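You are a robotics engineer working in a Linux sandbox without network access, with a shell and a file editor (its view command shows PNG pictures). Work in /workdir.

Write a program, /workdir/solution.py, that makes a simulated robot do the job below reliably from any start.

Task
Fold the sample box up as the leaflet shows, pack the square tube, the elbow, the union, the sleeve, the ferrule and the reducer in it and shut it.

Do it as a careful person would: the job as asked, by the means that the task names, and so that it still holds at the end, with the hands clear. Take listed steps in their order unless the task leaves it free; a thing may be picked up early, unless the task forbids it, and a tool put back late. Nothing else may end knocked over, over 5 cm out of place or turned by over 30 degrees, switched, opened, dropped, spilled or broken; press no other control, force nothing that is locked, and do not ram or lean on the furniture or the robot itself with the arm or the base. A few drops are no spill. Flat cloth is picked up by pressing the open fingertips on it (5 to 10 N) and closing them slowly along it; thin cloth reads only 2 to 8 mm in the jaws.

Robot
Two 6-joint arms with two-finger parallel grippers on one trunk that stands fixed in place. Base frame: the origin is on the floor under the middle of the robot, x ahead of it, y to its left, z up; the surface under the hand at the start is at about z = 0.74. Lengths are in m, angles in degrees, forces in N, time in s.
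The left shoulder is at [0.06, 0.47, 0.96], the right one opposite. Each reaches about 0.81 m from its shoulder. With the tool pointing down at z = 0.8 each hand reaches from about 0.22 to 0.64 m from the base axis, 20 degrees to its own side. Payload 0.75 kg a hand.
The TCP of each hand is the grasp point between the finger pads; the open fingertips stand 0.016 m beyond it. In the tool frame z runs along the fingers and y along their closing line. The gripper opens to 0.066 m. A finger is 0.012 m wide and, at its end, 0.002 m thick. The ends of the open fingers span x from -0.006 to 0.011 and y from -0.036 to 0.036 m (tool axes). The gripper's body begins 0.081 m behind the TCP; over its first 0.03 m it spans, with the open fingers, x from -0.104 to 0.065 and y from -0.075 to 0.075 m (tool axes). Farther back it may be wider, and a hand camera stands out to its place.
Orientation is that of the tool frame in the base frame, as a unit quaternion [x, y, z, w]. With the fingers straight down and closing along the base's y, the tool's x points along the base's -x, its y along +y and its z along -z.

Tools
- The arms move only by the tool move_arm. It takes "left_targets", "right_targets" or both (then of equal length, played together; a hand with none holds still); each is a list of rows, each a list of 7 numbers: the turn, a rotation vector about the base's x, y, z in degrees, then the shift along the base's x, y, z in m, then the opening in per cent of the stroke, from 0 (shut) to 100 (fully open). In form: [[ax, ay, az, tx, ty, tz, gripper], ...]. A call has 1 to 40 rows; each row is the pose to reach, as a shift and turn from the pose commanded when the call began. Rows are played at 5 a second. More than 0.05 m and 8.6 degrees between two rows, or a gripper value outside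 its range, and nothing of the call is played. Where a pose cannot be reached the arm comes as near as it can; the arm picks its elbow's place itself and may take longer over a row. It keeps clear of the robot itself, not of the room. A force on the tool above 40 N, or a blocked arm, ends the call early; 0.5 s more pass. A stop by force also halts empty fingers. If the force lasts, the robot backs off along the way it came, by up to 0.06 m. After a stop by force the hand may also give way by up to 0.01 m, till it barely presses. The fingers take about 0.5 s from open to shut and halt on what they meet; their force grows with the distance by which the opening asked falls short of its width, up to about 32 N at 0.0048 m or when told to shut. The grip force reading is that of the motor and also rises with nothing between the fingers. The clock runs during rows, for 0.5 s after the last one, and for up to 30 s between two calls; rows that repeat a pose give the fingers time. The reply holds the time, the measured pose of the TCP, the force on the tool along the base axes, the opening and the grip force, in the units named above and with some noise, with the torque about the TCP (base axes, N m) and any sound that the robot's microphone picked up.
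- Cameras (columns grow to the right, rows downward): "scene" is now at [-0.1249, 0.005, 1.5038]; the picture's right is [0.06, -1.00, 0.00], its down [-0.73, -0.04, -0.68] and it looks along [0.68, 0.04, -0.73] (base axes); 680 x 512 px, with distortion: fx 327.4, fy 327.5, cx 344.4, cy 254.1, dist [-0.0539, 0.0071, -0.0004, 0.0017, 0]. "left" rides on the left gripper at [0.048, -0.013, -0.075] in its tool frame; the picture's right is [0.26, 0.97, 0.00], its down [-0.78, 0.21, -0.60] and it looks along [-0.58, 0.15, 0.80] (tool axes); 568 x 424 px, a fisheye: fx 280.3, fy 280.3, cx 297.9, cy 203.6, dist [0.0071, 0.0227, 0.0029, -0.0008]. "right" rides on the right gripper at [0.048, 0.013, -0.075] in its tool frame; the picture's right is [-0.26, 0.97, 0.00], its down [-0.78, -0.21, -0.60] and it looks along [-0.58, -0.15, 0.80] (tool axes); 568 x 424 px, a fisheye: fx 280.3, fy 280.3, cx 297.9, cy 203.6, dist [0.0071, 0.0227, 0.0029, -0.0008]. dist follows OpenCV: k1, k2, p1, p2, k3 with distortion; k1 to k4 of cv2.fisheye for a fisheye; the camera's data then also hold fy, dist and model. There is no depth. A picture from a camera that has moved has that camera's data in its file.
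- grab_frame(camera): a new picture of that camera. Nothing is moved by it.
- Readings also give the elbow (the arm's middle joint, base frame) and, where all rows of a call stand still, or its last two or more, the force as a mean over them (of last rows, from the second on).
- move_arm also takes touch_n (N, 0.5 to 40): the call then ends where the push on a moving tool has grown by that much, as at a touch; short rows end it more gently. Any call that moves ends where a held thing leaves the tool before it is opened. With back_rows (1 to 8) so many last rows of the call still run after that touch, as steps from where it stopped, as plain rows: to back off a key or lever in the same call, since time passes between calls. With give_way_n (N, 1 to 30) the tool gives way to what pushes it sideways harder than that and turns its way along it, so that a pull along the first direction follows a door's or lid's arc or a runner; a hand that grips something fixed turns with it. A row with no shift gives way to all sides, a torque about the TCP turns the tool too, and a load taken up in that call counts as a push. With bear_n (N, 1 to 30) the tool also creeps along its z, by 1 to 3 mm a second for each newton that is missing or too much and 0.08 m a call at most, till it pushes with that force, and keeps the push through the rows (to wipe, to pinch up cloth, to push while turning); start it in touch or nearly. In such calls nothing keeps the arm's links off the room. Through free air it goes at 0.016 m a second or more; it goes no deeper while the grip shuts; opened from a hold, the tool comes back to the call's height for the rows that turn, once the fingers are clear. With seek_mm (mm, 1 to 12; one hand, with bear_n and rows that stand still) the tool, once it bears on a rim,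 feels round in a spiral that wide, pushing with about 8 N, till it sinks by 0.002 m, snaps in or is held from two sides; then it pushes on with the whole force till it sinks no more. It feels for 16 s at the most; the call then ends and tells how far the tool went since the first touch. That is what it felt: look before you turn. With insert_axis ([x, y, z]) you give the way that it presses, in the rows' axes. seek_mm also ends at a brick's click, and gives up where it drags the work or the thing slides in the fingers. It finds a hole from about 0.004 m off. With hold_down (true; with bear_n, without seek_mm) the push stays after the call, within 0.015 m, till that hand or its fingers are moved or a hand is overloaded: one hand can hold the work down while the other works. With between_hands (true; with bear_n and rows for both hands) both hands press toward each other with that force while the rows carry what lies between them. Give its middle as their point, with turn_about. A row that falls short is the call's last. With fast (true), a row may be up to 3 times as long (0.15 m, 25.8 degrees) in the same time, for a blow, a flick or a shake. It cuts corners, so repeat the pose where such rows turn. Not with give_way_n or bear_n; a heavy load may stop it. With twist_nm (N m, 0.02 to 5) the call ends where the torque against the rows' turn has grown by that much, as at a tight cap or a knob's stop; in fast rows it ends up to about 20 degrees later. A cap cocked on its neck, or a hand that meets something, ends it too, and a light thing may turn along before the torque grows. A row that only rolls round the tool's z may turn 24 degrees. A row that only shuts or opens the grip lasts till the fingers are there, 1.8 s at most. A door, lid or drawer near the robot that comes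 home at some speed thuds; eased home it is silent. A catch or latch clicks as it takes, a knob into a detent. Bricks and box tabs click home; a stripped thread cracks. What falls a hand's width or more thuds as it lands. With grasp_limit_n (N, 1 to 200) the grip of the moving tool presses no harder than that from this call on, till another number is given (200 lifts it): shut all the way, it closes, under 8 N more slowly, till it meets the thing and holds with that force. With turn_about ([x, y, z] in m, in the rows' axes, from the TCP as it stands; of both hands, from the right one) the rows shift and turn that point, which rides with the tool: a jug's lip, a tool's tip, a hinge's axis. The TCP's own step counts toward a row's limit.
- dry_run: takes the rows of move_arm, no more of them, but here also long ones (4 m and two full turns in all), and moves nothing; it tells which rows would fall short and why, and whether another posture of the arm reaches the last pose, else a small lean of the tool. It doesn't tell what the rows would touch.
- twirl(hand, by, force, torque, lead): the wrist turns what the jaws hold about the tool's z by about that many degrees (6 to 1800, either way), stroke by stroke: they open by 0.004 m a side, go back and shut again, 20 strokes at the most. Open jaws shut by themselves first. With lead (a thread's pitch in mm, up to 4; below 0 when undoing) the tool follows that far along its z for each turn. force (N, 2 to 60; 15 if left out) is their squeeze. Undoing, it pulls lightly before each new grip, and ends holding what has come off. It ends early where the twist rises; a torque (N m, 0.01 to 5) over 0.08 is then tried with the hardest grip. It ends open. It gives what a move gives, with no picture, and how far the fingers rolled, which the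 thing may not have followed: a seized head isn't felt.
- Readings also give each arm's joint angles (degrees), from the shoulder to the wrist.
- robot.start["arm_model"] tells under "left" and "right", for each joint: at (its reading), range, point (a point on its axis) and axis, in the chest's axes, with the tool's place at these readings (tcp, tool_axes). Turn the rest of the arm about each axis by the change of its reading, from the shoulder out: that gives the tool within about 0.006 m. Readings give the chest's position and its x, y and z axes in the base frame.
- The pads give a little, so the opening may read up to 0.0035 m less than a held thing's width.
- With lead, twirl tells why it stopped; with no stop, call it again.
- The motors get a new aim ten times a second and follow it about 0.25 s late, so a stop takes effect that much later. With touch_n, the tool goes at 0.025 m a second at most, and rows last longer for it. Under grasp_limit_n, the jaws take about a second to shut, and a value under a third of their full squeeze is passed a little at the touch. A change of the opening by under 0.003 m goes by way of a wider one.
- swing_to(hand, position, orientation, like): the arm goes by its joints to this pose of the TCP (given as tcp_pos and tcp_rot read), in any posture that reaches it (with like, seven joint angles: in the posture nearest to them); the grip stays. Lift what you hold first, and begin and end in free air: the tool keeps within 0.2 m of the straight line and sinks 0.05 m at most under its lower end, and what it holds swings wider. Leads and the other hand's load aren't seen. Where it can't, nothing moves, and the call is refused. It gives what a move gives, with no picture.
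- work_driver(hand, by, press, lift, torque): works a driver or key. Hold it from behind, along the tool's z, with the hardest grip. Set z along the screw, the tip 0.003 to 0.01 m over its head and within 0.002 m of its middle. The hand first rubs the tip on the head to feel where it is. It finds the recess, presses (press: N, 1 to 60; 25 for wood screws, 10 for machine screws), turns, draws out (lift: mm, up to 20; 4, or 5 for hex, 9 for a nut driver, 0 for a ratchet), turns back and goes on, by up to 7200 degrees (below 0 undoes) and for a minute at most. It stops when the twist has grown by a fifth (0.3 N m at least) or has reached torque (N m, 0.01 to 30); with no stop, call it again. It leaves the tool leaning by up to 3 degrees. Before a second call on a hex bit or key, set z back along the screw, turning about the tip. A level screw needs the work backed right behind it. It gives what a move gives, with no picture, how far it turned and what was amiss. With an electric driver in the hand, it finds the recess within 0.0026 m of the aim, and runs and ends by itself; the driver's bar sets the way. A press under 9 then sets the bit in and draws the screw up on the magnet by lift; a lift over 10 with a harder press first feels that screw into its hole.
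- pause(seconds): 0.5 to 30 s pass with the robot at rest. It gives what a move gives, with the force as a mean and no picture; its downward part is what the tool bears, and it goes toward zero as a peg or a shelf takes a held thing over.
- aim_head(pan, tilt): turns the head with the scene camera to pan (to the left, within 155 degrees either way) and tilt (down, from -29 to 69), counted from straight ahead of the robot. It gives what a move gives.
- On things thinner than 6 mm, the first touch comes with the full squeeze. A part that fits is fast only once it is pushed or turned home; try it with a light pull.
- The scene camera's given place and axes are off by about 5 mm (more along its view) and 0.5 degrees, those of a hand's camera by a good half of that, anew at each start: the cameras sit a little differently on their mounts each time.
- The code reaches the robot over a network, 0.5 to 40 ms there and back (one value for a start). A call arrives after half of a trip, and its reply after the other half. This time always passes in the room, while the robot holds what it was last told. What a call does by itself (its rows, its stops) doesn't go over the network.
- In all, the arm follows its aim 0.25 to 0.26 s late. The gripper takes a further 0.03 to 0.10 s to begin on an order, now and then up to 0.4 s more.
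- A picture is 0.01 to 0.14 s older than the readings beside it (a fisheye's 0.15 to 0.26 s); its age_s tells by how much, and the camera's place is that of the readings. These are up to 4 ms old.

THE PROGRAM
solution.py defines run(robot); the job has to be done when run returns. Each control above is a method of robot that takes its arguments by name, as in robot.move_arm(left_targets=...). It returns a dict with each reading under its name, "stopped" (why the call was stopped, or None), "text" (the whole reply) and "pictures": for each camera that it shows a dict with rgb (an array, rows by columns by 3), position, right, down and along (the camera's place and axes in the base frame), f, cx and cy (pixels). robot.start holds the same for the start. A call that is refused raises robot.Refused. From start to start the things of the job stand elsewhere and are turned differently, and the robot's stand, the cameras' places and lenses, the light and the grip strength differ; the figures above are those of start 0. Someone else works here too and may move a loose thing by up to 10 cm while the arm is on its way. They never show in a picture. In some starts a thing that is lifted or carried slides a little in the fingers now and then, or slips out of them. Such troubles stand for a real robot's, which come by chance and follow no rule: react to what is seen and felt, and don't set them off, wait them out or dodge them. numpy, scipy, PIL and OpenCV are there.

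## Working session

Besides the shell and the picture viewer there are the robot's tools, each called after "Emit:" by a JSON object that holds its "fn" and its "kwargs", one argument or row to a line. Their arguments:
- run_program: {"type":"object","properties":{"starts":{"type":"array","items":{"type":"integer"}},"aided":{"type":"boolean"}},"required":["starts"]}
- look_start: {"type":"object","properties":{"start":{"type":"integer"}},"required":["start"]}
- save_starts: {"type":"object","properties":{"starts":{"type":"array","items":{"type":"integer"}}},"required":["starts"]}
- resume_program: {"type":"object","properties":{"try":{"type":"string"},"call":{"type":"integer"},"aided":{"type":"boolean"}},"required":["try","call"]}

Start 0 reads:
time: 0.0
left_tcp_pos: [0.3911, 0.1474, 0.9694]
left_tcp_rot: [0.001, 1.0, 0.006, -0.004]
left_ft_force: [-0.5, 0.4, -0.6]
left_ft_torque: [-0.03, 0.01, 0.02]
left_finger_gap: 0.0659
left_finger_force: 0.0
left_joint angles: [44.3, 22.3, 0.0, 76.6, -0.1, 82.1, 44.1]
left_elbow: [0.1801, 0.3496, 1.2138]
right_tcp_pos: [0.3315, -0.1259, 1.0252]
right_tcp_rot: [-0.001, 1.0, -0.005, -0.003]
right_ft_force: [0.5, 0.6, -1.0]
right_ft_torque: [-0.01, -0.02, 0.03]
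right_finger_gap: 0.0658
right_finger_force: 0.1
right_joint angles: [51.8, 16.2, 0.0, 75.1, 0.0, 89.4, 51.7]
right_elbow: [0.146, -0.3573, 1.2317]
chest position: [0.0, 0.0001, 0.9599]
chest axes: [[1.0, 0.0, 0.0], [0.0, 1.0, 0.0], [0.0, 0.0, 1.0]]
head pan, tilt: [3.5, 46.9]
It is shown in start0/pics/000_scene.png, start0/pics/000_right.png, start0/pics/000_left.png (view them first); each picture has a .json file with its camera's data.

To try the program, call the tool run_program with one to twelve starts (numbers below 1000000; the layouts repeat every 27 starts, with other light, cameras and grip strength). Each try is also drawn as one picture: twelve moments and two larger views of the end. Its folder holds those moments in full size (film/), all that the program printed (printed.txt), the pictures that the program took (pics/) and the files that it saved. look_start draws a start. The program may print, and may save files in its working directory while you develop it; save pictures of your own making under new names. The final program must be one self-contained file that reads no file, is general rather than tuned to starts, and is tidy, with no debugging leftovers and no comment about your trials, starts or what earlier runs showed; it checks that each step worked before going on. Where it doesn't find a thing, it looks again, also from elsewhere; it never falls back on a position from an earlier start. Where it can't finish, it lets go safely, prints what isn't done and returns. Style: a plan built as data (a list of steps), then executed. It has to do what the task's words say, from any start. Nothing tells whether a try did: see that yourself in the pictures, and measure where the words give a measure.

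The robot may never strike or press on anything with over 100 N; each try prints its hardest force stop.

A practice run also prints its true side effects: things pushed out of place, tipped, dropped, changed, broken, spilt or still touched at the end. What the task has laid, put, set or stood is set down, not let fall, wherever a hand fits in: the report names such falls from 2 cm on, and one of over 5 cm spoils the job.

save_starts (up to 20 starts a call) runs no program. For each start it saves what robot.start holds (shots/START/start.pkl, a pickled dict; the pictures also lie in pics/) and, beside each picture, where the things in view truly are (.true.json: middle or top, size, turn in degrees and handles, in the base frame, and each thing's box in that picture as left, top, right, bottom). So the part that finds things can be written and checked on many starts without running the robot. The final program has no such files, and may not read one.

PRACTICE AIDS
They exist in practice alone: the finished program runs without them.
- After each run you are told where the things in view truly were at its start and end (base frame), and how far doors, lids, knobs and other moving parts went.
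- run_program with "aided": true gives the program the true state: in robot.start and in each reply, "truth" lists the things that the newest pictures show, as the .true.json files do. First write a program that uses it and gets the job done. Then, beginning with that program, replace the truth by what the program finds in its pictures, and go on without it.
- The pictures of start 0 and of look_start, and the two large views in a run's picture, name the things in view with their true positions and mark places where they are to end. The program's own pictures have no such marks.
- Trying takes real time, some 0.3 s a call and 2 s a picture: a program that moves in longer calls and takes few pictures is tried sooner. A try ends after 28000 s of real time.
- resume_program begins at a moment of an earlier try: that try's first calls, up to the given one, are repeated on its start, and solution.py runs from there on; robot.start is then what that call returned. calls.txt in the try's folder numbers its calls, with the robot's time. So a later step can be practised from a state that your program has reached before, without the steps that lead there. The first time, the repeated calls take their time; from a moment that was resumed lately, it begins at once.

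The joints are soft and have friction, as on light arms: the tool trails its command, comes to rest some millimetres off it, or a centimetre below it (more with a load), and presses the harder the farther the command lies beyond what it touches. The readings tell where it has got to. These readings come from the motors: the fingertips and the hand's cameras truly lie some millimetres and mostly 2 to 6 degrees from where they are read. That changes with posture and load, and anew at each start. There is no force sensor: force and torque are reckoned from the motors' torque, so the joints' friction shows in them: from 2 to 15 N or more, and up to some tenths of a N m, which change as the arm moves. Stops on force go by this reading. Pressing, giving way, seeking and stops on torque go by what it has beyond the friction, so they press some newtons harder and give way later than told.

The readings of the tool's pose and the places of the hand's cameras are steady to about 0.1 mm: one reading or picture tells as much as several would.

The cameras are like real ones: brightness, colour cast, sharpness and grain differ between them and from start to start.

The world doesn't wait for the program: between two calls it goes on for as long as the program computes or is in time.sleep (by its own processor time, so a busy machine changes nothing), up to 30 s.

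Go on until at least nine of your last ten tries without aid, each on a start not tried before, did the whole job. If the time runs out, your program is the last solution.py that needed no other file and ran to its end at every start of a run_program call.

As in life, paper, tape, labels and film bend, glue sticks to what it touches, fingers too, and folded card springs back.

```bash
cd /workdir; ls -laR . | head -50; cat start0/pics/*.json; nproc; free -g; python3 -V; pip list 2>/dev/null | head -60
```

```text
.:
total 16
drwxr-xr-x  4 agent agent 4096 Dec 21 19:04 .
drwxr-xr-x 22 root  root  4096 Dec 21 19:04 ..
drwxr-xr-x  2 agent agent 4096 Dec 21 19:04 pics
drwxr-xr-x  3 agent agent 4096 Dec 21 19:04 start0

./pics:
total 8
drwxr-xr-x 2 agent agent 4096 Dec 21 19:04 .
drwxr-xr-x 4 agent agent 4096 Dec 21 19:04 ..

./start0:
total 12
drwxr-xr-x 3 agent agent 4096 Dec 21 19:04 .
drwxr-xr-x 4 agent agent 4096 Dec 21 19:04 ..
drwxr-xr-x 2 agent agent 4096 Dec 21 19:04 pics

./start0/pics:
total 1112
drwxr-xr-x 2 agent agent   4096 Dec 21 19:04 .
drwxr-xr-x 3 agent agent   4096 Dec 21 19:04 ..
-rw-r--r-- 1 agent agent    272 Jan  1  1970 000_left.json
-rw-r--r-- 1 agent agent 304470 Jan  1  1970 000_left.png
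-rw-r--r-- 1 agent agent    272 Jan  1  1970 000_right.json
-rw-r--r-- 1 agent agent 324396 Jan  1  1970 000_right.png
-rw-r--r-- 1 agent agent    275 Jan  1  1970 000_scene.json
-rw-r--r-- 1 agent agent 479454 Jan  1  1970 000_scene.png
{"position": [0.3439, 0.1335, 1.0444], "right": [-0.253, 0.9674, 0.0148], "down": [0.7829, 0.1958, 0.5905], "along": [0.5683, 0.161, -0.8069], "f": 280.3, "cx": 297.9, "cy": 203.6, "fy": 280.3, "dist": [0.0071, 0.0227, 0.0029, -0.0008], "model": "fisheye", "age_s": 0.173}{"position": [0.2841, -0.1115, 1.0995], "right": [0.2559, 0.9667, -0.0108], "down": [0.7805, -0.2, 0.5923], "along": [0.5703, -0.16, -0.8057], "f": 280.3, "cx": 297.9, "cy": 203.6, "fy": 280.3, "dist": [0.0071, 0.0227, 0.0029, -0.0008], "model": "fisheye", "age_s": 0.213}{"position": [-0.1249, 0.005, 1.5038], "right": [0.0603, -0.9982, 0.0], "down": [-0.7286, -0.044, -0.6835], "along": [0.6823, 0.0412, -0.7299], "f": 327.4, "cx": 344.4, "cy": 254.1, "fy": 327.5, "dist": [-0.0539, 0.0071, -0.0004, 0.0017, 0], "model": "radial", "age_s": 0.03}2
               total        used        free      shared  buff/cache   available
Mem:               3           0           3           0           0           3
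Swap:              0           0           0
Python 3.13.15
```

View /workdir/start0/pics/000_scene.png

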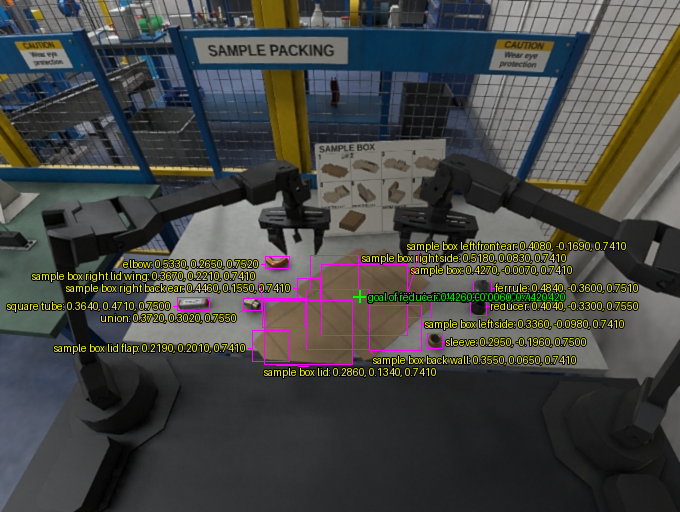

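View /workdir/start0/pics/000_right.png

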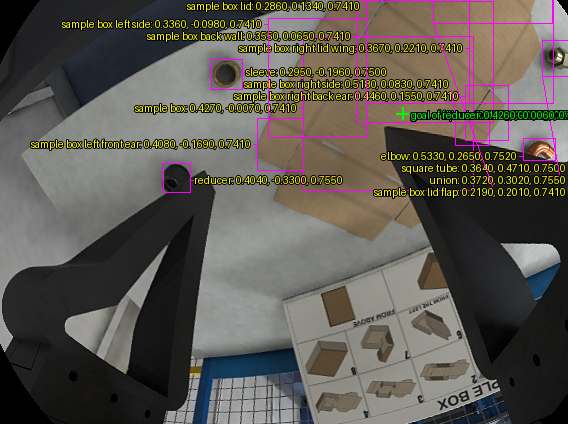

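View /workdir/start0/pics/000_left.png

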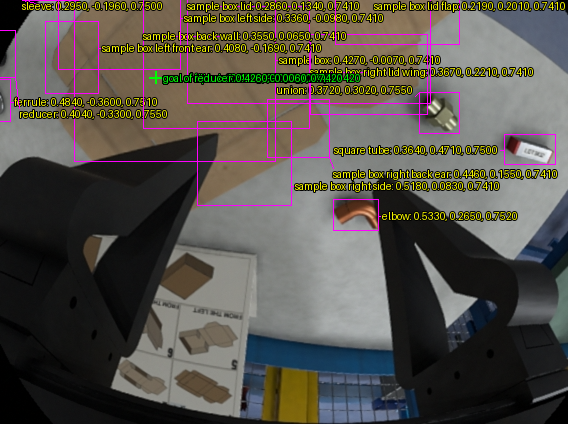

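Emit:
{"fn": "save_starts", "kwargs": {
  "starts": [0,1,2,3,4,5,6,7,8,9,10,11,12,13]
}}

```text
shots/0: start.pkl, pics/000_scene.true.json, pics/000_right.true.json, pics/000_left.true.json
shots/1: start.pkl, pics/000_scene.true.json, pics/000_right.true.json, pics/000_left.true.json
shots/2: start.pkl, pics/000_scene.true.json, pics/000_right.true.json, pics/000_left.true.json
shots/3: start.pkl, pics/000_scene.true.json, pics/000_right.true.json, pics/000_left.true.json
shots/4: start.pkl, pics/000_scene.true.json, pics/000_right.true.json, pics/000_left.true.json
shots/5: start.pkl, pics/000_scene.true.json, pics/000_right.true.json, pics/000_left.true.json
shots/6: start.pkl, pics/000_scene.true.json, pics/000_right.true.json, pics/000_left.true.json
shots/7: start.pkl, pics/000_scene.true.json, pics/000_right.true.json, pics/000_left.true.json
shots/8: start.pkl, pics/000_scene.true.json, pics/000_right.true.json, pics/000_left.true.json
shots/9: start.pkl, pics/000_scene.true.json, pics/000_right.true.json, pics/000_left.true.json
shots/10: start.pkl, pics/000_scene.true.json, pics/000_right.true.json, pics/000_left.true.json
shots/11: start.pkl, pics/000_scene.true.json, pics/000_right.true.json, pics/000_left.true.json
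shots/12: start.pkl, pics/000_scene.true.json, pics/000_right.true.json, pics/000_left.true.json
shots/13: start.pkl, pics/000_scene.true.json, pics/000_right.true.json, pics/000_left.true.json
```

```bash
cd /workdir; ls shots/0 shots/0/pics; cat shots/0/pics/000_scene.true.json; python3 -c "
import pickle
s=pickle.load(open('shots/0/start.pkl','rb'))
for k,v in s.items():
    if k=='pictures':
        for c,p in v.items(): print(c,{a:(b if a!='rgb' else b.shape) for a,b in p.items()})
    else: print(k,repr(v))
import numpy,scipy,cv2,PIL
print(numpy.__version__,scipy.__version__,cv2.__version__,PIL.__version__)
"; python3 -c "import matplotlib" ; python3 -c "import mujoco"
```

```text
shots/0:
pics
start.pkl

shots/0/pics:
000_left.json
000_left.png
000_left.true.json
000_right.json
000_right.png
000_right.true.json
000_scene.json
000_scene.png
000_scene.true.json
{"time_s": 0.0, "things": [{"name": "sample box", "centre": [0.427, -0.007, 0.741], "size": [0.202, 0.149, 0.002], "yaw": 45.0, "tilt": 0, "foot_top_z": [0.74, 0.742], "box": [321, 264, 407, 335]}, {"name": "square tube", "centre": [0.364, 0.471, 0.75], "size": [0.08, 0.02, 0.02], "yaw": 99.0, "tilt": 0, "foot_top_z": [0.74, 0.76], "box": [177, 297, 209, 310]}, {"name": "sample box inside", "top": [0.426, -0.006, 0.742], "size": [0.176, 0.116], "yaw": 45.0}, {"name": "elbow", "centre": [0.533, 0.265, 0.752], "size": [0.059, 0.059, 0.031], "yaw": -130.0, "tilt": 7, "foot_top_z": [0.731, 0.773], "box": [265, 256, 289, 268]}, {"name": "union", "centre": [0.372, 0.302, 0.755], "size": [0.044, 0.035, 0.03], "yaw": 70.0, "tilt": 0, "foot_top_z": [0.74, 0.77], "box": [243, 298, 261, 310]}, {"name": "sleeve", "centre": [0.295, -0.196, 0.75], "size": [0.033, 0.033, 0.02], "yaw": 131.0, "tilt": 0, "foot_top_z": [0.74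, 0.76], "box": [427, 333, 442, 348]}, {"name": "ferrule", "centre": [0.484, -0.36, 0.751], "size": [0.05, 0.05, 0.022], "yaw": -45.0, "tilt": 0, "foot_top_z": [0.74, 0.762], "box": [473, 279, 491, 294]}, {"name": "reducer", "centre": [0.404, -0.33, 0.755], "size": [0.042, 0.042, 0.03], "yaw": 157.0, "tilt": 0, "foot_top_z": [0.74, 0.77], "box": [470, 299, 486, 315]}, {"name": "sample box right back ear", "centre": [0.446, 0.155, 0.741], "handles": [[0.427, 0.167, 0.741]], "moves": "turns", "axis": [0.71, 0.71, 0.0], "pivot": [0.467, 0.135, 0.741], "now": 0.0, "shut_open": [90.0, 0.0], "box": [297, 278, 320, 300]}, {"name": "sample box right lid wing", "centre": [0.367, 0.221, 0.741], "handles": [[0.371, 0.243, 0.741]], "moves": "turns", "axis": [0.71, -0.71, 0.0], "pivot": [0.355, 0.203, 0.741], "now": 0.0, "shut_open": [90.0, 0.0], "box": [262, 298, 305, 327]}, {"name": "sample box back wall", "centre": [0.355, 0.065, 0.741], "moves": "turns", "axis": [0.71, 0.71, 0.0], "pivot": [0.374, 0.046, 0.741], "now": -0.0, "shut_open": [90.0, 0.0], "box": [306, 289, 369, 349]}, {"name": "sample box lid", "centre": [0.286, 0.134, 0.741], "moves": "turns", "axis": [0.71, 0.71, 0.0], "pivot": [0.336, 0.084, 0.741], "now": -0.0, "shut_open": [90.0, 0.0], "box": [264, 300, 352, 364]}, {"name": "sample box right side", "centre": [0.518, 0.083, 0.741], "moves": "turns", "axis": [0.71, -0.71, 0.0], "pivot": [0.498, 0.064, 0.741], "now": -0.0, "shut_open": [90.0, 0.0], "box": [310, 255, 358, 289]}, {"name": "sample box left side", "centre": [0.336, -0.098, 0.741], "moves": "turns", "axis": [-0.71, 0.71, 0.0], "pivot": [0.356, -0.078, 0.741], "now": 0.0, "shut_open": [90.0, 0.0], "box": [369, 305, 421, 350]}, {"name": "sample box lid flap", "centre": [0.219, 0.201, 0.741], "handles": [[0.208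, 0.212, 0.741]], "moves": "turns", "axis": [0.71, 0.71, 0.0], "pivot": [0.236, 0.184, 0.741], "now": 0.0, "shut_open": [90.0, 0.0], "box": [252, 330, 289, 361]}, {"name": "sample box left front ear", "centre": [0.408, -0.169, 0.741], "handles": [[0.432, -0.177, 0.741]], "moves": "turns", "axis": [-0.71, -0.71, 0.0], "pivot": [0.387, -0.149, 0.741], "now": -0.0, "shut_open": [90.0, 0.0], "box": [407, 294, 431, 317]}]}stopped None
text 'time: 0.0\nleft_tcp_pos: [0.3911, 0.1474, 0.9694]\nleft_tcp_rot: [0.001, 1.0, 0.006, -0.004]\nleft_ft_force: [-0.5, 0.4, -0.6]\nleft_ft_torque: [-0.03, 0.01, 0.02]\nleft_finger_gap: 0.0659\nleft_finger_force: 0.0\nleft_joint angles: [44.3, 22.3, 0.0, 76.6, -0.1, 82.1, 44.1]\nleft_elbow: [0.1801, 0.3496, 1.2138]\nright_tcp_pos: [0.3315, -0.1259, 1.0252]\nright_tcp_rot: [-0.001, 1.0, -0.005, -0.003]\nright_ft_force: [0.5, 0.6, -1.0]\nright_ft_torque: [-0.01, -0.02, 0.03]\nright_finger_gap: 0.0658\nright_finger_force: 0.1\nright_joint angles: [51.8, 16.2, 0.0, 75.1, 0.0, 89.4, 51.7]\nright_elbow: [0.146, -0.3573, 1.2317]\nchest position: [0.0, 0.0001, 0.9599]\nchest axes: [[1.0, 0.0, 0.0], [0.0, 1.0, 0.0], [0.0, 0.0, 1.0]]\nhead pan, tilt: [3.5, 46.9]'
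time 0.0
left_tcp_pos [0.3911, 0.1474, 0.9694]
left_tcp_rot [0.001, 1.0, 0.006, -0.004]
left_ft_force [-0.5, 0.4, -0.6]
left_ft_torque [-0.03, 0.01, 0.02]
left_finger_gap 0.0659
left_finger_force 0.0
left_joint angles [44.3, 22.3, 0.0, 76.6, -0.1, 82.1, 44.1]
left_elbow [0.1801, 0.3496, 1.2138]
right_tcp_pos [0.3315, -0.1259, 1.0252]
right_tcp_rot [-0.001, 1.0, -0.005, -0.003]
right_ft_force [0.5, 0.6, -1.0]
right_ft_torque [-0.01, -0.02, 0.03]
right_finger_gap 0.0658
right_finger_force 0.1
right_joint angles [51.8, 16.2, 0.0, 75.1, 0.0, 89.4, 51.7]
right_elbow [0.146, -0.3573, 1.2317]
chest position [0.0, 0.0001, 0.9599]
chest axes [[1.0, 0.0, 0.0], [0.0, 1.0, 0.0], [0.0, 0.0, 1.0]]
head pan, tilt [3.5, 46.9]
scene {'position': array([-0.1249,  0.005 ,  1.5038]), 'right': array([ 0.0603, -0.9982,  0.    ]), 'down': array([-0.7286, -0.044 , -0.6835]), 'along': array([ 0.6823,  0.0412, -0.7299]), 'f': 327.4, 'cx': 344.4, 'cy': 254.1, 'fy': 327.5, 'dist': array([-0.0539,  0.0071, -0.0004,  0.0017,  0.    ]), 'model': 'radial', 'age_s': 0.03, 'rgb': (512, 680, 3)}
right {'position': array([ 0.2841, -0.1115,  1.0995]), 'right': array([ 0.2559,  0.9667, -0.0108]), 'down': array([ 0.7805, -0.2   ,  0.5923]), 'along': array([ 0.5703, -0.16  , -0.8057]), 'f': 280.3, 'cx': 297.9, 'cy': 203.6, 'fy': 280.3, 'dist': array([ 0.0071,  0.0227,  0.0029, -0.0008]), 'model': 'fisheye', 'age_s': 0.213, 'rgb': (424, 568, 3)}
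left {'position': array([0.3439, 0.1335, 1.0444]), 'right': array([-0.253 ,  0.9674,  0.0148]), 'down': array([0.7829, 0.1958, 0.5905]), 'along': array([ 0.5683,  0.161 , -0.8069]), 'f': 280.3, 'cx': 297.9, 'cy': 203.6, 'fy': 280.3, 'dist': array([ 0.0071,  0.0227,  0.0029, -0.0008]), 'model': 'fisheye', 'age_s': 0.173, 'rgb': (424, 568, 3)}
arm_model {'left': {'at': [44.28, 22.25, 0.01, 76.57, -0.06, 82.05, 44.14], 'range': [[-175.0, 175.0], [-104.0, 70.0], [0.0, 0.0], [2.0, 178.0], [-175.0, 175.0], [-105.0, 126.0], [-175.0, 175.0]], 'point': [[0.06, 0.47, -0.048], [0.06, 0.47, 0.0], [0.06, 0.47, 0.0], [0.1808, 0.3522, 0.2551], [0.3223, 0.2142, 0.2244], [0.393, 0.1452, 0.2091], [0.392, 0.1464, 0.1044]], 'axis': [[0.0, 0.0, -1.0], [0.6981, 0.716, 0.0], [0.0, 0.0, 0.0], [0.6981, 0.716, 0.0], [-0.7075, 0.6899, 0.1534], [0.6982, 0.7159, 0.001], [0.0103, -0.0114, 0.9999]], 'slides': [False, False, False, False, False, False, False], 'tcp': [0.3911, 0.1475, 0.0094], 'tool_axes': [[-1.0, 0.0017, 0.0095], [0.0018, 0.9999, 0.0114], [-0.0095, 0.0114, -0.9999]]}, 'right': {'at': [51.79, 16.16, 0.0, 75.1, -0.04, 89.44, 51.67], 'range': [[-175.0, 175.0], [-104.0, 70.0], [0.0, 0.0], [2.0, 178.0], [-175.0, 175.0], [-105.0, 126.0], [-175.0, 175.0]], 'point': [[0.06, -0.47, -0.0481], [0.06, -0.47, 0.0], [0.06, -0.47, 0.0], [0.147, -0.3594, 0.2716], [0.2707, -0.2023, 0.2672], [0.3325, -0.1238, 0.265], [0.3318, -0.1248, 0.1602]], 'axis': [[0.0, 0.0, 1.0], [-0.7858, 0.6185, 0.0], [0.0, 0.0, 0.0], [-0.7858, 0.6185, 0.0], [0.6183, 0.7856, -0.022], [-0.7858, 0.6185, -0.0007], [-0.0071, -0.01, -0.9999]], 'slides': [False, False, False, False, False, False, False], 'tcp': [0.3312, -0.1258, 0.0652], 'tool_axes': [[-1.0, -0.0013, 0.0063], [-0.0013, 0.9999, -0.01], [-0.0063, -0.01, -0.9999]]}}
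2.3.5 1.16.1 4.12.0 12.3.0Traceback (most recent call last):
  File "<string>", line 1, in <module>
    import matplotlib
ModuleNotFoundError: No module named 'matplotlib'
```

Emit:
{"fn": "save_starts", "kwargs": {
  "starts": [14,15,16,17,18,19,20,21,22,23,24,25,26]
}}

```text
shots/14: start.pkl, pics/000_scene.true.json, pics/000_right.true.json, pics/000_left.true.json
shots/15: start.pkl, pics/000_scene.true.json, pics/000_right.true.json, pics/000_left.true.json
shots/16: start.pkl, pics/000_scene.true.json, pics/000_right.true.json, pics/000_left.true.json
shots/17: start.pkl, pics/000_scene.true.json, pics/000_right.true.json, pics/000_left.true.json
shots/18: start.pkl, pics/000_scene.true.json, pics/000_right.true.json, pics/000_left.true.json
shots/19: start.pkl, pics/000_scene.true.json, pics/000_right.true.json, pics/000_left.true.json
shots/20: start.pkl, pics/000_scene.true.json, pics/000_right.true.json, pics/000_left.true.json
shots/21: start.pkl, pics/000_scene.true.json, pics/000_right.true.json, pics/000_left.true.json
shots/22: start.pkl, pics/000_scene.true.json, pics/000_right.true.json, pics/000_left.true.json
shots/23: start.pkl, pics/000_scene.true.json, pics/000_right.true.json, pics/000_left.true.json
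shots/24: start.pkl, pics/000_scene.true.json, pics/000_right.true.json, pics/000_left.true.json
shots/25: start.pkl, pics/000_scene.true.json, pics/000_right.true.json, pics/000_left.true.json
shots/26: start.pkl, pics/000_scene.true.json, pics/000_right.true.json, pics/000_left.true.json
```

```bash
cd /workdir; python3 -c "import mujoco; print(mujoco.__version__)"; python3 - <<'E'
import json,glob
from PIL import Image
for s in range(27):
    seen={}
    for c in ['scene','left','right']:
        for t in json.load(open(f'shots/{s}/pics/000_{c}.true.json'))['things']:
            seen.setdefault(t['name'],t)
    print('---',s)
    for n,t in seen.items():
        if 'moves' in t: continue
        print('  ',n,t.get('centre',t.get('top')),t['size'],t['yaw'],t.get('tilt'))
ims=[Image.open(f'shots/{s}/pics/000_scene.png').crop((120,110,620,420)) for s in range(27)]
for k in range(3):
    W=Image.new('RGB',(1500,930))
    for i in range(9): W.paste(ims[k*9+i],((i%3)*500,(i//3)*310))
    W.save(f'/tmp/m{k}.png')
E
```

```text
3.10.0
--- 0
   sample box [0.427, -0.007, 0.741] [0.202, 0.149, 0.002] 45.0 0
   square tube [0.364, 0.471, 0.75] [0.08, 0.02, 0.02] 99.0 0
   sample box inside [0.426, -0.006, 0.742] [0.176, 0.116] 45.0 None
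   elbow [0.533, 0.265, 0.752] [0.059, 0.059, 0.031] -130.0 7
   union [0.372, 0.302, 0.755] [0.044, 0.035, 0.03] 70.0 0
   sleeve [0.295, -0.196, 0.75] [0.033, 0.033, 0.02] 131.0 0
   ferrule [0.484, -0.36, 0.751] [0.05, 0.05, 0.022] -45.0 0
   reducer [0.404, -0.33, 0.755] [0.042, 0.042, 0.03] 157.0 0
--- 1
   sample box [0.44, 0.082, 0.741] [0.202, 0.149, 0.002] 152.0 0
   square tube [0.676, 0.375, 0.75] [0.08, 0.02, 0.02] 108.0 0
   sample box inside [0.439, 0.081, 0.742] [0.176, 0.116] 152.0 None
   elbow [0.336, 0.414, 0.752] [0.059, 0.059, 0.031] -100.0 7
   union [0.562, 0.482, 0.755] [0.044, 0.035, 0.03] 177.0 0
   sleeve [0.266, -0.405, 0.75] [0.033, 0.033, 0.02] 170.0 0
   ferrule [0.557, -0.271, 0.751] [0.05, 0.05, 0.022] 167.0 0
   reducer [0.464, -0.294, 0.755] [0.042, 0.042, 0.03] 86.0 0
--- 2
   sample box [0.426, 0.021, 0.741] [0.202, 0.149, 0.002] 173.0 0
   square tube [0.651, 0.369, 0.75] [0.08, 0.02, 0.02] -138.0 0
   sample box inside [0.426, 0.02, 0.742] [0.176, 0.116] 173.0 None
   elbow [0.546, 0.326, 0.752] [0.059, 0.059, 0.031] -113.0 7
   union [0.682, 0.211, 0.755] [0.044, 0.035, 0.03] 12.0 0
   sleeve [0.641, -0.43, 0.75] [0.033, 0.033, 0.02] -112.0 0
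   ferrule [0.501, -0.42, 0.751] [0.05, 0.05, 0.022] 22.0 0
   reducer [0.627, -0.342, 0.755] [0.042, 0.042, 0.03] -126.0 0
--- 3
   sample box [0.443, 0.098, 0.741] [0.202, 0.149, 0.002] 11.0 0
   square tube [0.651, 0.381, 0.75] [0.08, 0.02, 0.02] 151.0 0
   sample box inside [0.443, 0.099, 0.742] [0.176, 0.116] 11.0 None
   elbow [0.448, 0.454, 0.752] [0.059, 0.059, 0.031] -78.0 7
   union [0.348, 0.52, 0.755] [0.044, 0.035, 0.03] 55.0 0
   sleeve [0.277, -0.285, 0.75] [0.033, 0.033, 0.02] -152.0 0
   ferrule [0.446, -0.407, 0.751] [0.05, 0.05, 0.022] -154.0 0
   reducer [0.372, -0.261, 0.755] [0.042, 0.042, 0.03] -138.0 0
--- 4
   sample box [0.388, -0.128, 0.741] [0.202, 0.149, 0.002] -18.0 0
   square tube [0.321, 0.377, 0.75] [0.08, 0.02, 0.02] -11.0 0
   sample box inside [0.388, -0.126, 0.742] [0.176, 0.116] -18.0 None
   elbow [0.501, 0.41, 0.752] [0.059, 0.059, 0.031] -137.0 7
   union [0.388, 0.264, 0.755] [0.044, 0.035, 0.03] 91.0 0
   sleeve [0.706, -0.376, 0.75] [0.033, 0.033, 0.02] 7.0 0
   ferrule [0.628, -0.284, 0.751] [0.05, 0.05, 0.022] -80.0 0
   reducer [0.386, -0.457, 0.755] [0.042, 0.042, 0.03] -156.0 0
--- 5
   sample box [0.403, 0.02, 0.741] [0.202, 0.149, 0.002] 157.0 0
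   square tube [0.325, 0.448, 0.75] [0.08, 0.02, 0.02] -87.0 0
   sample box inside [0.403, 0.019, 0.742] [0.176, 0.116] 157.0 None
   elbow [0.387, 0.34, 0.752] [0.059, 0.059, 0.031] -139.0 7
   union [0.61, 0.312, 0.755] [0.044, 0.035, 0.03] 28.0 0
   sleeve [0.571, -0.245, 0.75] [0.033, 0.033, 0.02] 154.0 0
   ferrule [0.384, -0.401, 0.751] [0.05, 0.05, 0.022] -20.0 0
   reducer [0.312, -0.253, 0.757] [0.042, 0.042, 0.03] -94.0 0
--- 6
   sample box [0.393, 0.18, 0.741] [0.202, 0.149, 0.002] -177.0 0
   square tube [0.331, 0.595, 0.75] [0.08, 0.02, 0.02] -160.0 0
   sample box inside [0.393, 0.179, 0.742] [0.176, 0.116] -177.0 None
   elbow [0.509, 0.374, 0.752] [0.059, 0.059, 0.031] -118.0 7
   union [0.658, 0.446, 0.755] [0.044, 0.035, 0.03] -131.0 0
   sleeve [0.337, -0.199, 0.75] [0.033, 0.033, 0.02] 36.0 0
   ferrule [0.582, -0.318, 0.751] [0.05, 0.05, 0.022] -67.0 0
   reducer [0.51, -0.222, 0.755] [0.042, 0.042, 0.03] -10.0 0
--- 7
   sample box [0.442, 0.01, 0.741] [0.202, 0.149, 0.002] 180.0 0
   square tube [0.298, 0.448, 0.75] [0.08, 0.02, 0.02] -30.0 0
   sample box inside [0.442, 0.009, 0.742] [0.176, 0.116] 180.0 None
   elbow [0.475, 0.386, 0.752] [0.059, 0.059, 0.031] -103.0 7
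   union [0.596, 0.264, 0.755] [0.044, 0.035, 0.03] 92.0 0
   sleeve [0.518, -0.3, 0.752] [0.033, 0.033, 0.02] 121.0 7
   ferrule [0.389, -0.353, 0.751] [0.05, 0.05, 0.022] -144.0 0
   reducer [0.466, -0.507, 0.755] [0.042, 0.042, 0.03] -48.0 0
--- 8
   sample box [0.429, 0.031, 0.741] [0.202, 0.149, 0.002] 175.0 0
   square tube [0.294, 0.31, 0.75] [0.08, 0.02, 0.02] 0.0 0
   sample box inside [0.429, 0.029, 0.742] [0.176, 0.116] 175.0 None
   elbow [0.42, 0.313, 0.752] [0.059, 0.059, 0.031] -93.0 7
   union [0.554, 0.246, 0.755] [0.044, 0.035, 0.03] 142.0 0
   sleeve [0.282, -0.325, 0.75] [0.033, 0.033, 0.02] -101.0 0
   ferrule [0.353, -0.358, 0.751] [0.05, 0.05, 0.022] -85.0 0
   reducer [0.647, -0.349, 0.755] [0.042, 0.042, 0.03] 81.0 0
--- 9
   sample box [0.415, 0.087, 0.741] [0.202, 0.149, 0.002] 151.0 0
   square tube [0.484, 0.297, 0.751] [0.08, 0.02, 0.02] -168.0 2
   sample box inside [0.414, 0.086, 0.742] [0.176, 0.116] 151.0 None
   elbow [0.502, 0.389, 0.752] [0.059, 0.059, 0.031] -116.0 7
   union [0.291, 0.39, 0.755] [0.044, 0.035, 0.03] 6.0 0
   sleeve [0.43, -0.368, 0.75] [0.033, 0.033, 0.02] -90.0 0
   ferrule [0.687, -0.41, 0.751] [0.05, 0.05, 0.022] -78.0 0
   reducer [0.362, -0.328, 0.755] [0.042, 0.042, 0.03] -70.0 0
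--- 10
   sample box [0.416, -0.04, 0.741] [0.202, 0.149, 0.002] 28.0 0
   square tube [0.338, 0.325, 0.75] [0.08, 0.02, 0.02] -141.0 0
   sample box inside [0.415, -0.039, 0.742] [0.176, 0.116] 28.0 None
   elbow [0.563, 0.3, 0.752] [0.059, 0.059, 0.031] -120.0 7
   union [0.638, -0.095, 0.755] [0.044, 0.035, 0.03] 57.0 0
   sleeve [0.312, -0.533, 0.75] [0.033, 0.033, 0.02] -92.0 0
   ferrule [0.474, -0.352, 0.751] [0.05, 0.05, 0.022] 138.0 0
   reducer [0.349, -0.43, 0.755] [0.042, 0.042, 0.03] 151.0 0
--- 11
   sample box [0.484, 0.119, 0.741] [0.202, 0.149, 0.002] 172.0 0
   square tube [0.733, 0.267, 0.75] [0.08, 0.02, 0.02] 4.0 0
   sample box inside [0.484, 0.118, 0.742] [0.176, 0.116] 172.0 None
   elbow [0.411, 0.423, 0.752] [0.059, 0.059, 0.031] -130.0 7
   union [0.32, 0.476, 0.755] [0.044, 0.035, 0.03] 10.0 0
   sleeve [0.567, -0.289, 0.75] [0.033, 0.033, 0.02] -70.0 0
   ferrule [0.39, -0.387, 0.751] [0.05, 0.05, 0.022] 51.0 0
   reducer [0.564, -0.195, 0.755] [0.042, 0.042, 0.03] -25.0 0
--- 12
   sample box [0.409, 0.037, 0.741] [0.202, 0.149, 0.002] -180.0 0
   square tube [0.642, 0.426, 0.75] [0.08, 0.02, 0.02] 44.0 0
   sample box inside [0.409, 0.036, 0.742] [0.176, 0.116] -180.0 None
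   elbow [0.422, 0.386, 0.752] [0.059, 0.059, 0.031] -74.0 7
   union [0.674, 0.343, 0.755] [0.044, 0.035, 0.03] -92.0 0
   sleeve [0.631, -0.371, 0.75] [0.033, 0.033, 0.02] 3.0 0
   ferrule [0.408, -0.326, 0.751] [0.05, 0.05, 0.022] -142.0 0
   reducer [0.309, -0.344, 0.755] [0.042, 0.042, 0.03] -159.0 0
--- 13
   sample box [0.441, -0.031, 0.741] [0.202, 0.149, 0.002] -163.0 0
   square tube [0.492, 0.389, 0.75] [0.08, 0.02, 0.02] -116.0 0
   sample box inside [0.441, -0.032, 0.742] [0.176, 0.116] -163.0 None
   elbow [0.504, 0.268, 0.752] [0.059, 0.059, 0.031] -134.0 7
   union [0.301, 0.371, 0.755] [0.044, 0.035, 0.03] 148.0 0
   sleeve [0.547, -0.319, 0.752] [0.033, 0.033, 0.02] -10.0 0
   ferrule [0.344, -0.324, 0.751] [0.05, 0.05, 0.022] -121.0 0
   reducer [0.425, -0.368, 0.755] [0.042, 0.042, 0.03] -96.0 0
--- 14
   sample box [0.386, -0.025, 0.741] [0.202, 0.149, 0.002] 164.0 0
   square tube [0.628, 0.258, 0.75] [0.08, 0.02, 0.02] 51.0 0
   sample box inside [0.386, -0.026, 0.742] [0.176, 0.116] 164.0 None
   elbow [0.521, 0.361, 0.752] [0.059, 0.059, 0.031] -139.0 7
   union [0.303, 0.22, 0.755] [0.044, 0.035, 0.03] -155.0 0
   sleeve [0.611, -0.386, 0.75] [0.033, 0.033, 0.02] 12.0 0
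   ferrule [0.332, -0.377, 0.751] [0.05, 0.05, 0.022] 43.0 0
   reducer [0.562, -0.447, 0.755] [0.042, 0.042, 0.03] 15.0 0
--- 15
   sample box [0.449, 0.083, 0.741] [0.202, 0.149, 0.002] 171.0 0
   square tube [0.616, 0.314, 0.75] [0.08, 0.02, 0.02] 2.0 0
   sample box inside [0.449, 0.082, 0.742] [0.176, 0.116] 171.0 None
   elbow [0.519, 0.295, 0.752] [0.059, 0.059, 0.031] -149.0 8
   union [0.322, 0.311, 0.755] [0.044, 0.035, 0.03] 49.0 0
   sleeve [0.307, -0.27, 0.75] [0.033, 0.033, 0.02] 156.0 0
   ferrule [0.446, -0.365, 0.751] [0.05, 0.05, 0.022] -124.0 0
   reducer [0.53, -0.291, 0.755] [0.042, 0.042, 0.03] -19.0 0
--- 16
   sample box [0.395, 0.043, 0.741] [0.202, 0.149, 0.002] -178.0 0
   square tube [0.353, 0.344, 0.75] [0.08, 0.02, 0.02] -90.0 0
   sample box inside [0.395, 0.042, 0.742] [0.176, 0.116] -178.0 None
   elbow [0.528, 0.306, 0.752] [0.059, 0.059, 0.031] -105.0 7
   union [0.55, 0.446, 0.755] [0.044, 0.035, 0.03] -179.0 0
   sleeve [0.49, -0.416, 0.75] [0.033, 0.033, 0.02] -154.0 0
   ferrule [0.627, -0.251, 0.751] [0.05, 0.05, 0.022] 78.0 0
   reducer [0.672, -0.335, 0.755] [0.042, 0.042, 0.03] 78.0 0
--- 17
   sample box [0.339, 0.029, 0.741] [0.202, 0.149, 0.002] 163.0 0
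   square tube [0.289, 0.397, 0.75] [0.08, 0.02, 0.02] -37.0 0
   sample box inside [0.338, 0.028, 0.742] [0.176, 0.116] 163.0 None
   elbow [0.484, 0.348, 0.752] [0.059, 0.059, 0.031] -105.0 7
   union [0.67, 0.302, 0.755] [0.044, 0.035, 0.03] -174.0 0
   sleeve [0.508, -0.399, 0.75] [0.033, 0.033, 0.02] 72.0 0
   ferrule [0.458, -0.276, 0.751] [0.05, 0.05, 0.022] -130.0 0
   reducer [0.358, -0.288, 0.755] [0.042, 0.042, 0.03] 143.0 0
--- 18
   sample box [0.433, -0.17, 0.741] [0.202, 0.149, 0.002] 10.0 0
   square tube [0.364, 0.199, 0.75] [0.08, 0.02, 0.02] -130.0 0
   sample box inside [0.433, -0.168, 0.742] [0.176, 0.116] 10.0 None
   elbow [0.533, 0.253, 0.752] [0.059, 0.059, 0.031] -96.0 7
   union [0.337, 0.33, 0.755] [0.044, 0.035, 0.03] -42.0 0
   sleeve [0.526, -0.424, 0.75] [0.033, 0.033, 0.02] -54.0 0
   ferrule [0.306, -0.37, 0.751] [0.05, 0.05, 0.022] 66.0 0
   reducer [0.61, -0.503, 0.755] [0.042, 0.042, 0.03] -29.0 0
--- 19
   sample box [0.461, 0.124, 0.741] [0.202, 0.149, 0.002] 144.0 0
   square tube [0.396, 0.368, 0.75] [0.08, 0.02, 0.02] 67.0 0
   sample box inside [0.46, 0.123, 0.742] [0.176, 0.116] 144.0 None
   elbow [0.596, 0.422, 0.752] [0.059, 0.059, 0.031] -100.0 7
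   union [0.679, 0.32, 0.755] [0.044, 0.035, 0.03] 152.0 0
   sleeve [0.563, -0.26, 0.75] [0.033, 0.033, 0.02] -91.0 0
   ferrule [0.352, -0.371, 0.751] [0.05, 0.05, 0.022] 1.0 0
   reducer [0.419, -0.291, 0.755] [0.042, 0.042, 0.03] 11.0 0
--- 20
   sample box [0.408, 0.06, 0.741] [0.202, 0.149, 0.002] 144.0 0
   square tube [0.328, 0.306, 0.75] [0.08, 0.02, 0.02] 176.0 0
   sample box inside [0.407, 0.059, 0.742] [0.176, 0.116] 144.0 None
   elbow [0.383, 0.388, 0.752] [0.059, 0.059, 0.031] -136.0 7
   union [0.42, 0.3, 0.755] [0.044, 0.035, 0.03] -167.0 0
   sleeve [0.496, -0.3, 0.75] [0.033, 0.033, 0.02] -47.0 0
   ferrule [0.424, -0.337, 0.751] [0.05, 0.05, 0.022] -164.0 0
   reducer [0.382, -0.539, 0.755] [0.042, 0.042, 0.03] -154.0 0
--- 21
   sample box [0.443, -0.022, 0.741] [0.202, 0.149, 0.002] 175.0 0
   square tube [0.545, 0.484, 0.75] [0.08, 0.02, 0.02] -84.0 0
   sample box inside [0.443, -0.023, 0.742] [0.176, 0.116] 175.0 None
   elbow [0.555, 0.383, 0.752] [0.059, 0.059, 0.031] -129.0 7
   union [0.582, 0.297, 0.755] [0.044, 0.035, 0.03] 116.0 0
   sleeve [0.316, -0.265, 0.752] [0.033, 0.033, 0.02] 148.0 0
   ferrule [0.577, -0.495, 0.751] [0.05, 0.05, 0.022] -66.0 0
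   reducer [0.324, -0.342, 0.756] [0.042, 0.042, 0.03] 129.0 3
--- 22
   sample box [0.444, 0.057, 0.741] [0.202, 0.149, 0.002] -178.0 0
   square tube [0.313, 0.396, 0.75] [0.08, 0.02, 0.02] 170.0 0
   sample box inside [0.444, 0.056, 0.742] [0.176, 0.116] -178.0 None
   elbow [0.49, 0.422, 0.752] [0.059, 0.059, 0.031] -121.0 7
   union [0.727, 0.36, 0.755] [0.044, 0.035, 0.03] -179.0 0
   sleeve [0.49, -0.477, 0.75] [0.033, 0.033, 0.02] -126.0 0
   ferrule [0.632, -0.34, 0.751] [0.05, 0.05, 0.022] -51.0 0
   reducer [0.589, -0.238, 0.755] [0.042, 0.042, 0.03] 87.0 0
--- 23
   sample box [0.317, 0.1, 0.741] [0.202, 0.149, 0.002] -175.0 0
   square tube [0.269, 0.384, 0.75] [0.08, 0.02, 0.02] -106.0 0
   sample box inside [0.317, 0.099, 0.742] [0.176, 0.116] -175.0 None
   elbow [0.438, 0.47, 0.752] [0.059, 0.059, 0.031] -101.0 7
   union [0.367, 0.391, 0.755] [0.044, 0.035, 0.03] -161.0 0
   sleeve [0.604, -0.307, 0.75] [0.033, 0.033, 0.02] -13.0 0
   ferrule [0.312, -0.223, 0.753] [0.05, 0.05, 0.022] 122.0 4
   reducer [0.306, -0.397, 0.755] [0.042, 0.042, 0.03] 19.0 0
--- 24
   sample box [0.38, -0.057, 0.741] [0.202, 0.149, 0.002] 1.0 0
   square tube [0.636, 0.389, 0.75] [0.08, 0.02, 0.02] -113.0 0
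   sample box inside [0.38, -0.055, 0.742] [0.176, 0.116] 1.0 None
   elbow [0.443, 0.312, 0.752] [0.059, 0.059, 0.031] -121.0 7
   union [0.59, 0.253, 0.755] [0.044, 0.035, 0.03] -59.0 0
   sleeve [0.522, -0.33, 0.75] [0.033, 0.033, 0.02] 30.0 0
   ferrule [0.657, -0.274, 0.751] [0.05, 0.05, 0.022] -14.0 0
   reducer [0.277, -0.266, 0.755] [0.042, 0.042, 0.03] -168.0 0
--- 25
   sample box [0.46, 0.081, 0.741] [0.202, 0.149, 0.002] 173.0 0
   square tube [0.299, 0.3, 0.75] [0.08, 0.02, 0.02] 161.0 0
   sample box inside [0.46, 0.08, 0.742] [0.176, 0.116] 173.0 None
   elbow [0.465, 0.382, 0.752] [0.059, 0.059, 0.031] -145.0 7
   union [0.581, 0.359, 0.755] [0.044, 0.035, 0.03] 17.0 0
   sleeve [0.36, -0.311, 0.75] [0.033, 0.033, 0.02] -22.0 0
   ferrule [0.707, -0.209, 0.751] [0.05, 0.05, 0.022] -86.0 0
   reducer [0.733, -0.409, 0.755] [0.042, 0.042, 0.03] -156.0 0
--- 26
   sample box [0.439, -0.064, 0.741] [0.202, 0.149, 0.002] 173.0 0
   square tube [0.371, 0.415, 0.75] [0.08, 0.02, 0.02] -145.0 0
   sample box inside [0.439, -0.065, 0.742] [0.176, 0.116] 173.0 None
   elbow [0.419, 0.255, 0.752] [0.059, 0.059, 0.031] -100.0 7
   union [0.333, 0.186, 0.755] [0.044, 0.035, 0.03] -42.0 0
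   sleeve [0.486, -0.471, 0.75] [0.033, 0.033, 0.02] -96.0 0
   ferrule [0.294, -0.448, 0.751] [0.05, 0.05, 0.022] 114.0 0
   reducer [0.405, -0.431, 0.755] [0.042, 0.042, 0.03] 156.0 0
```

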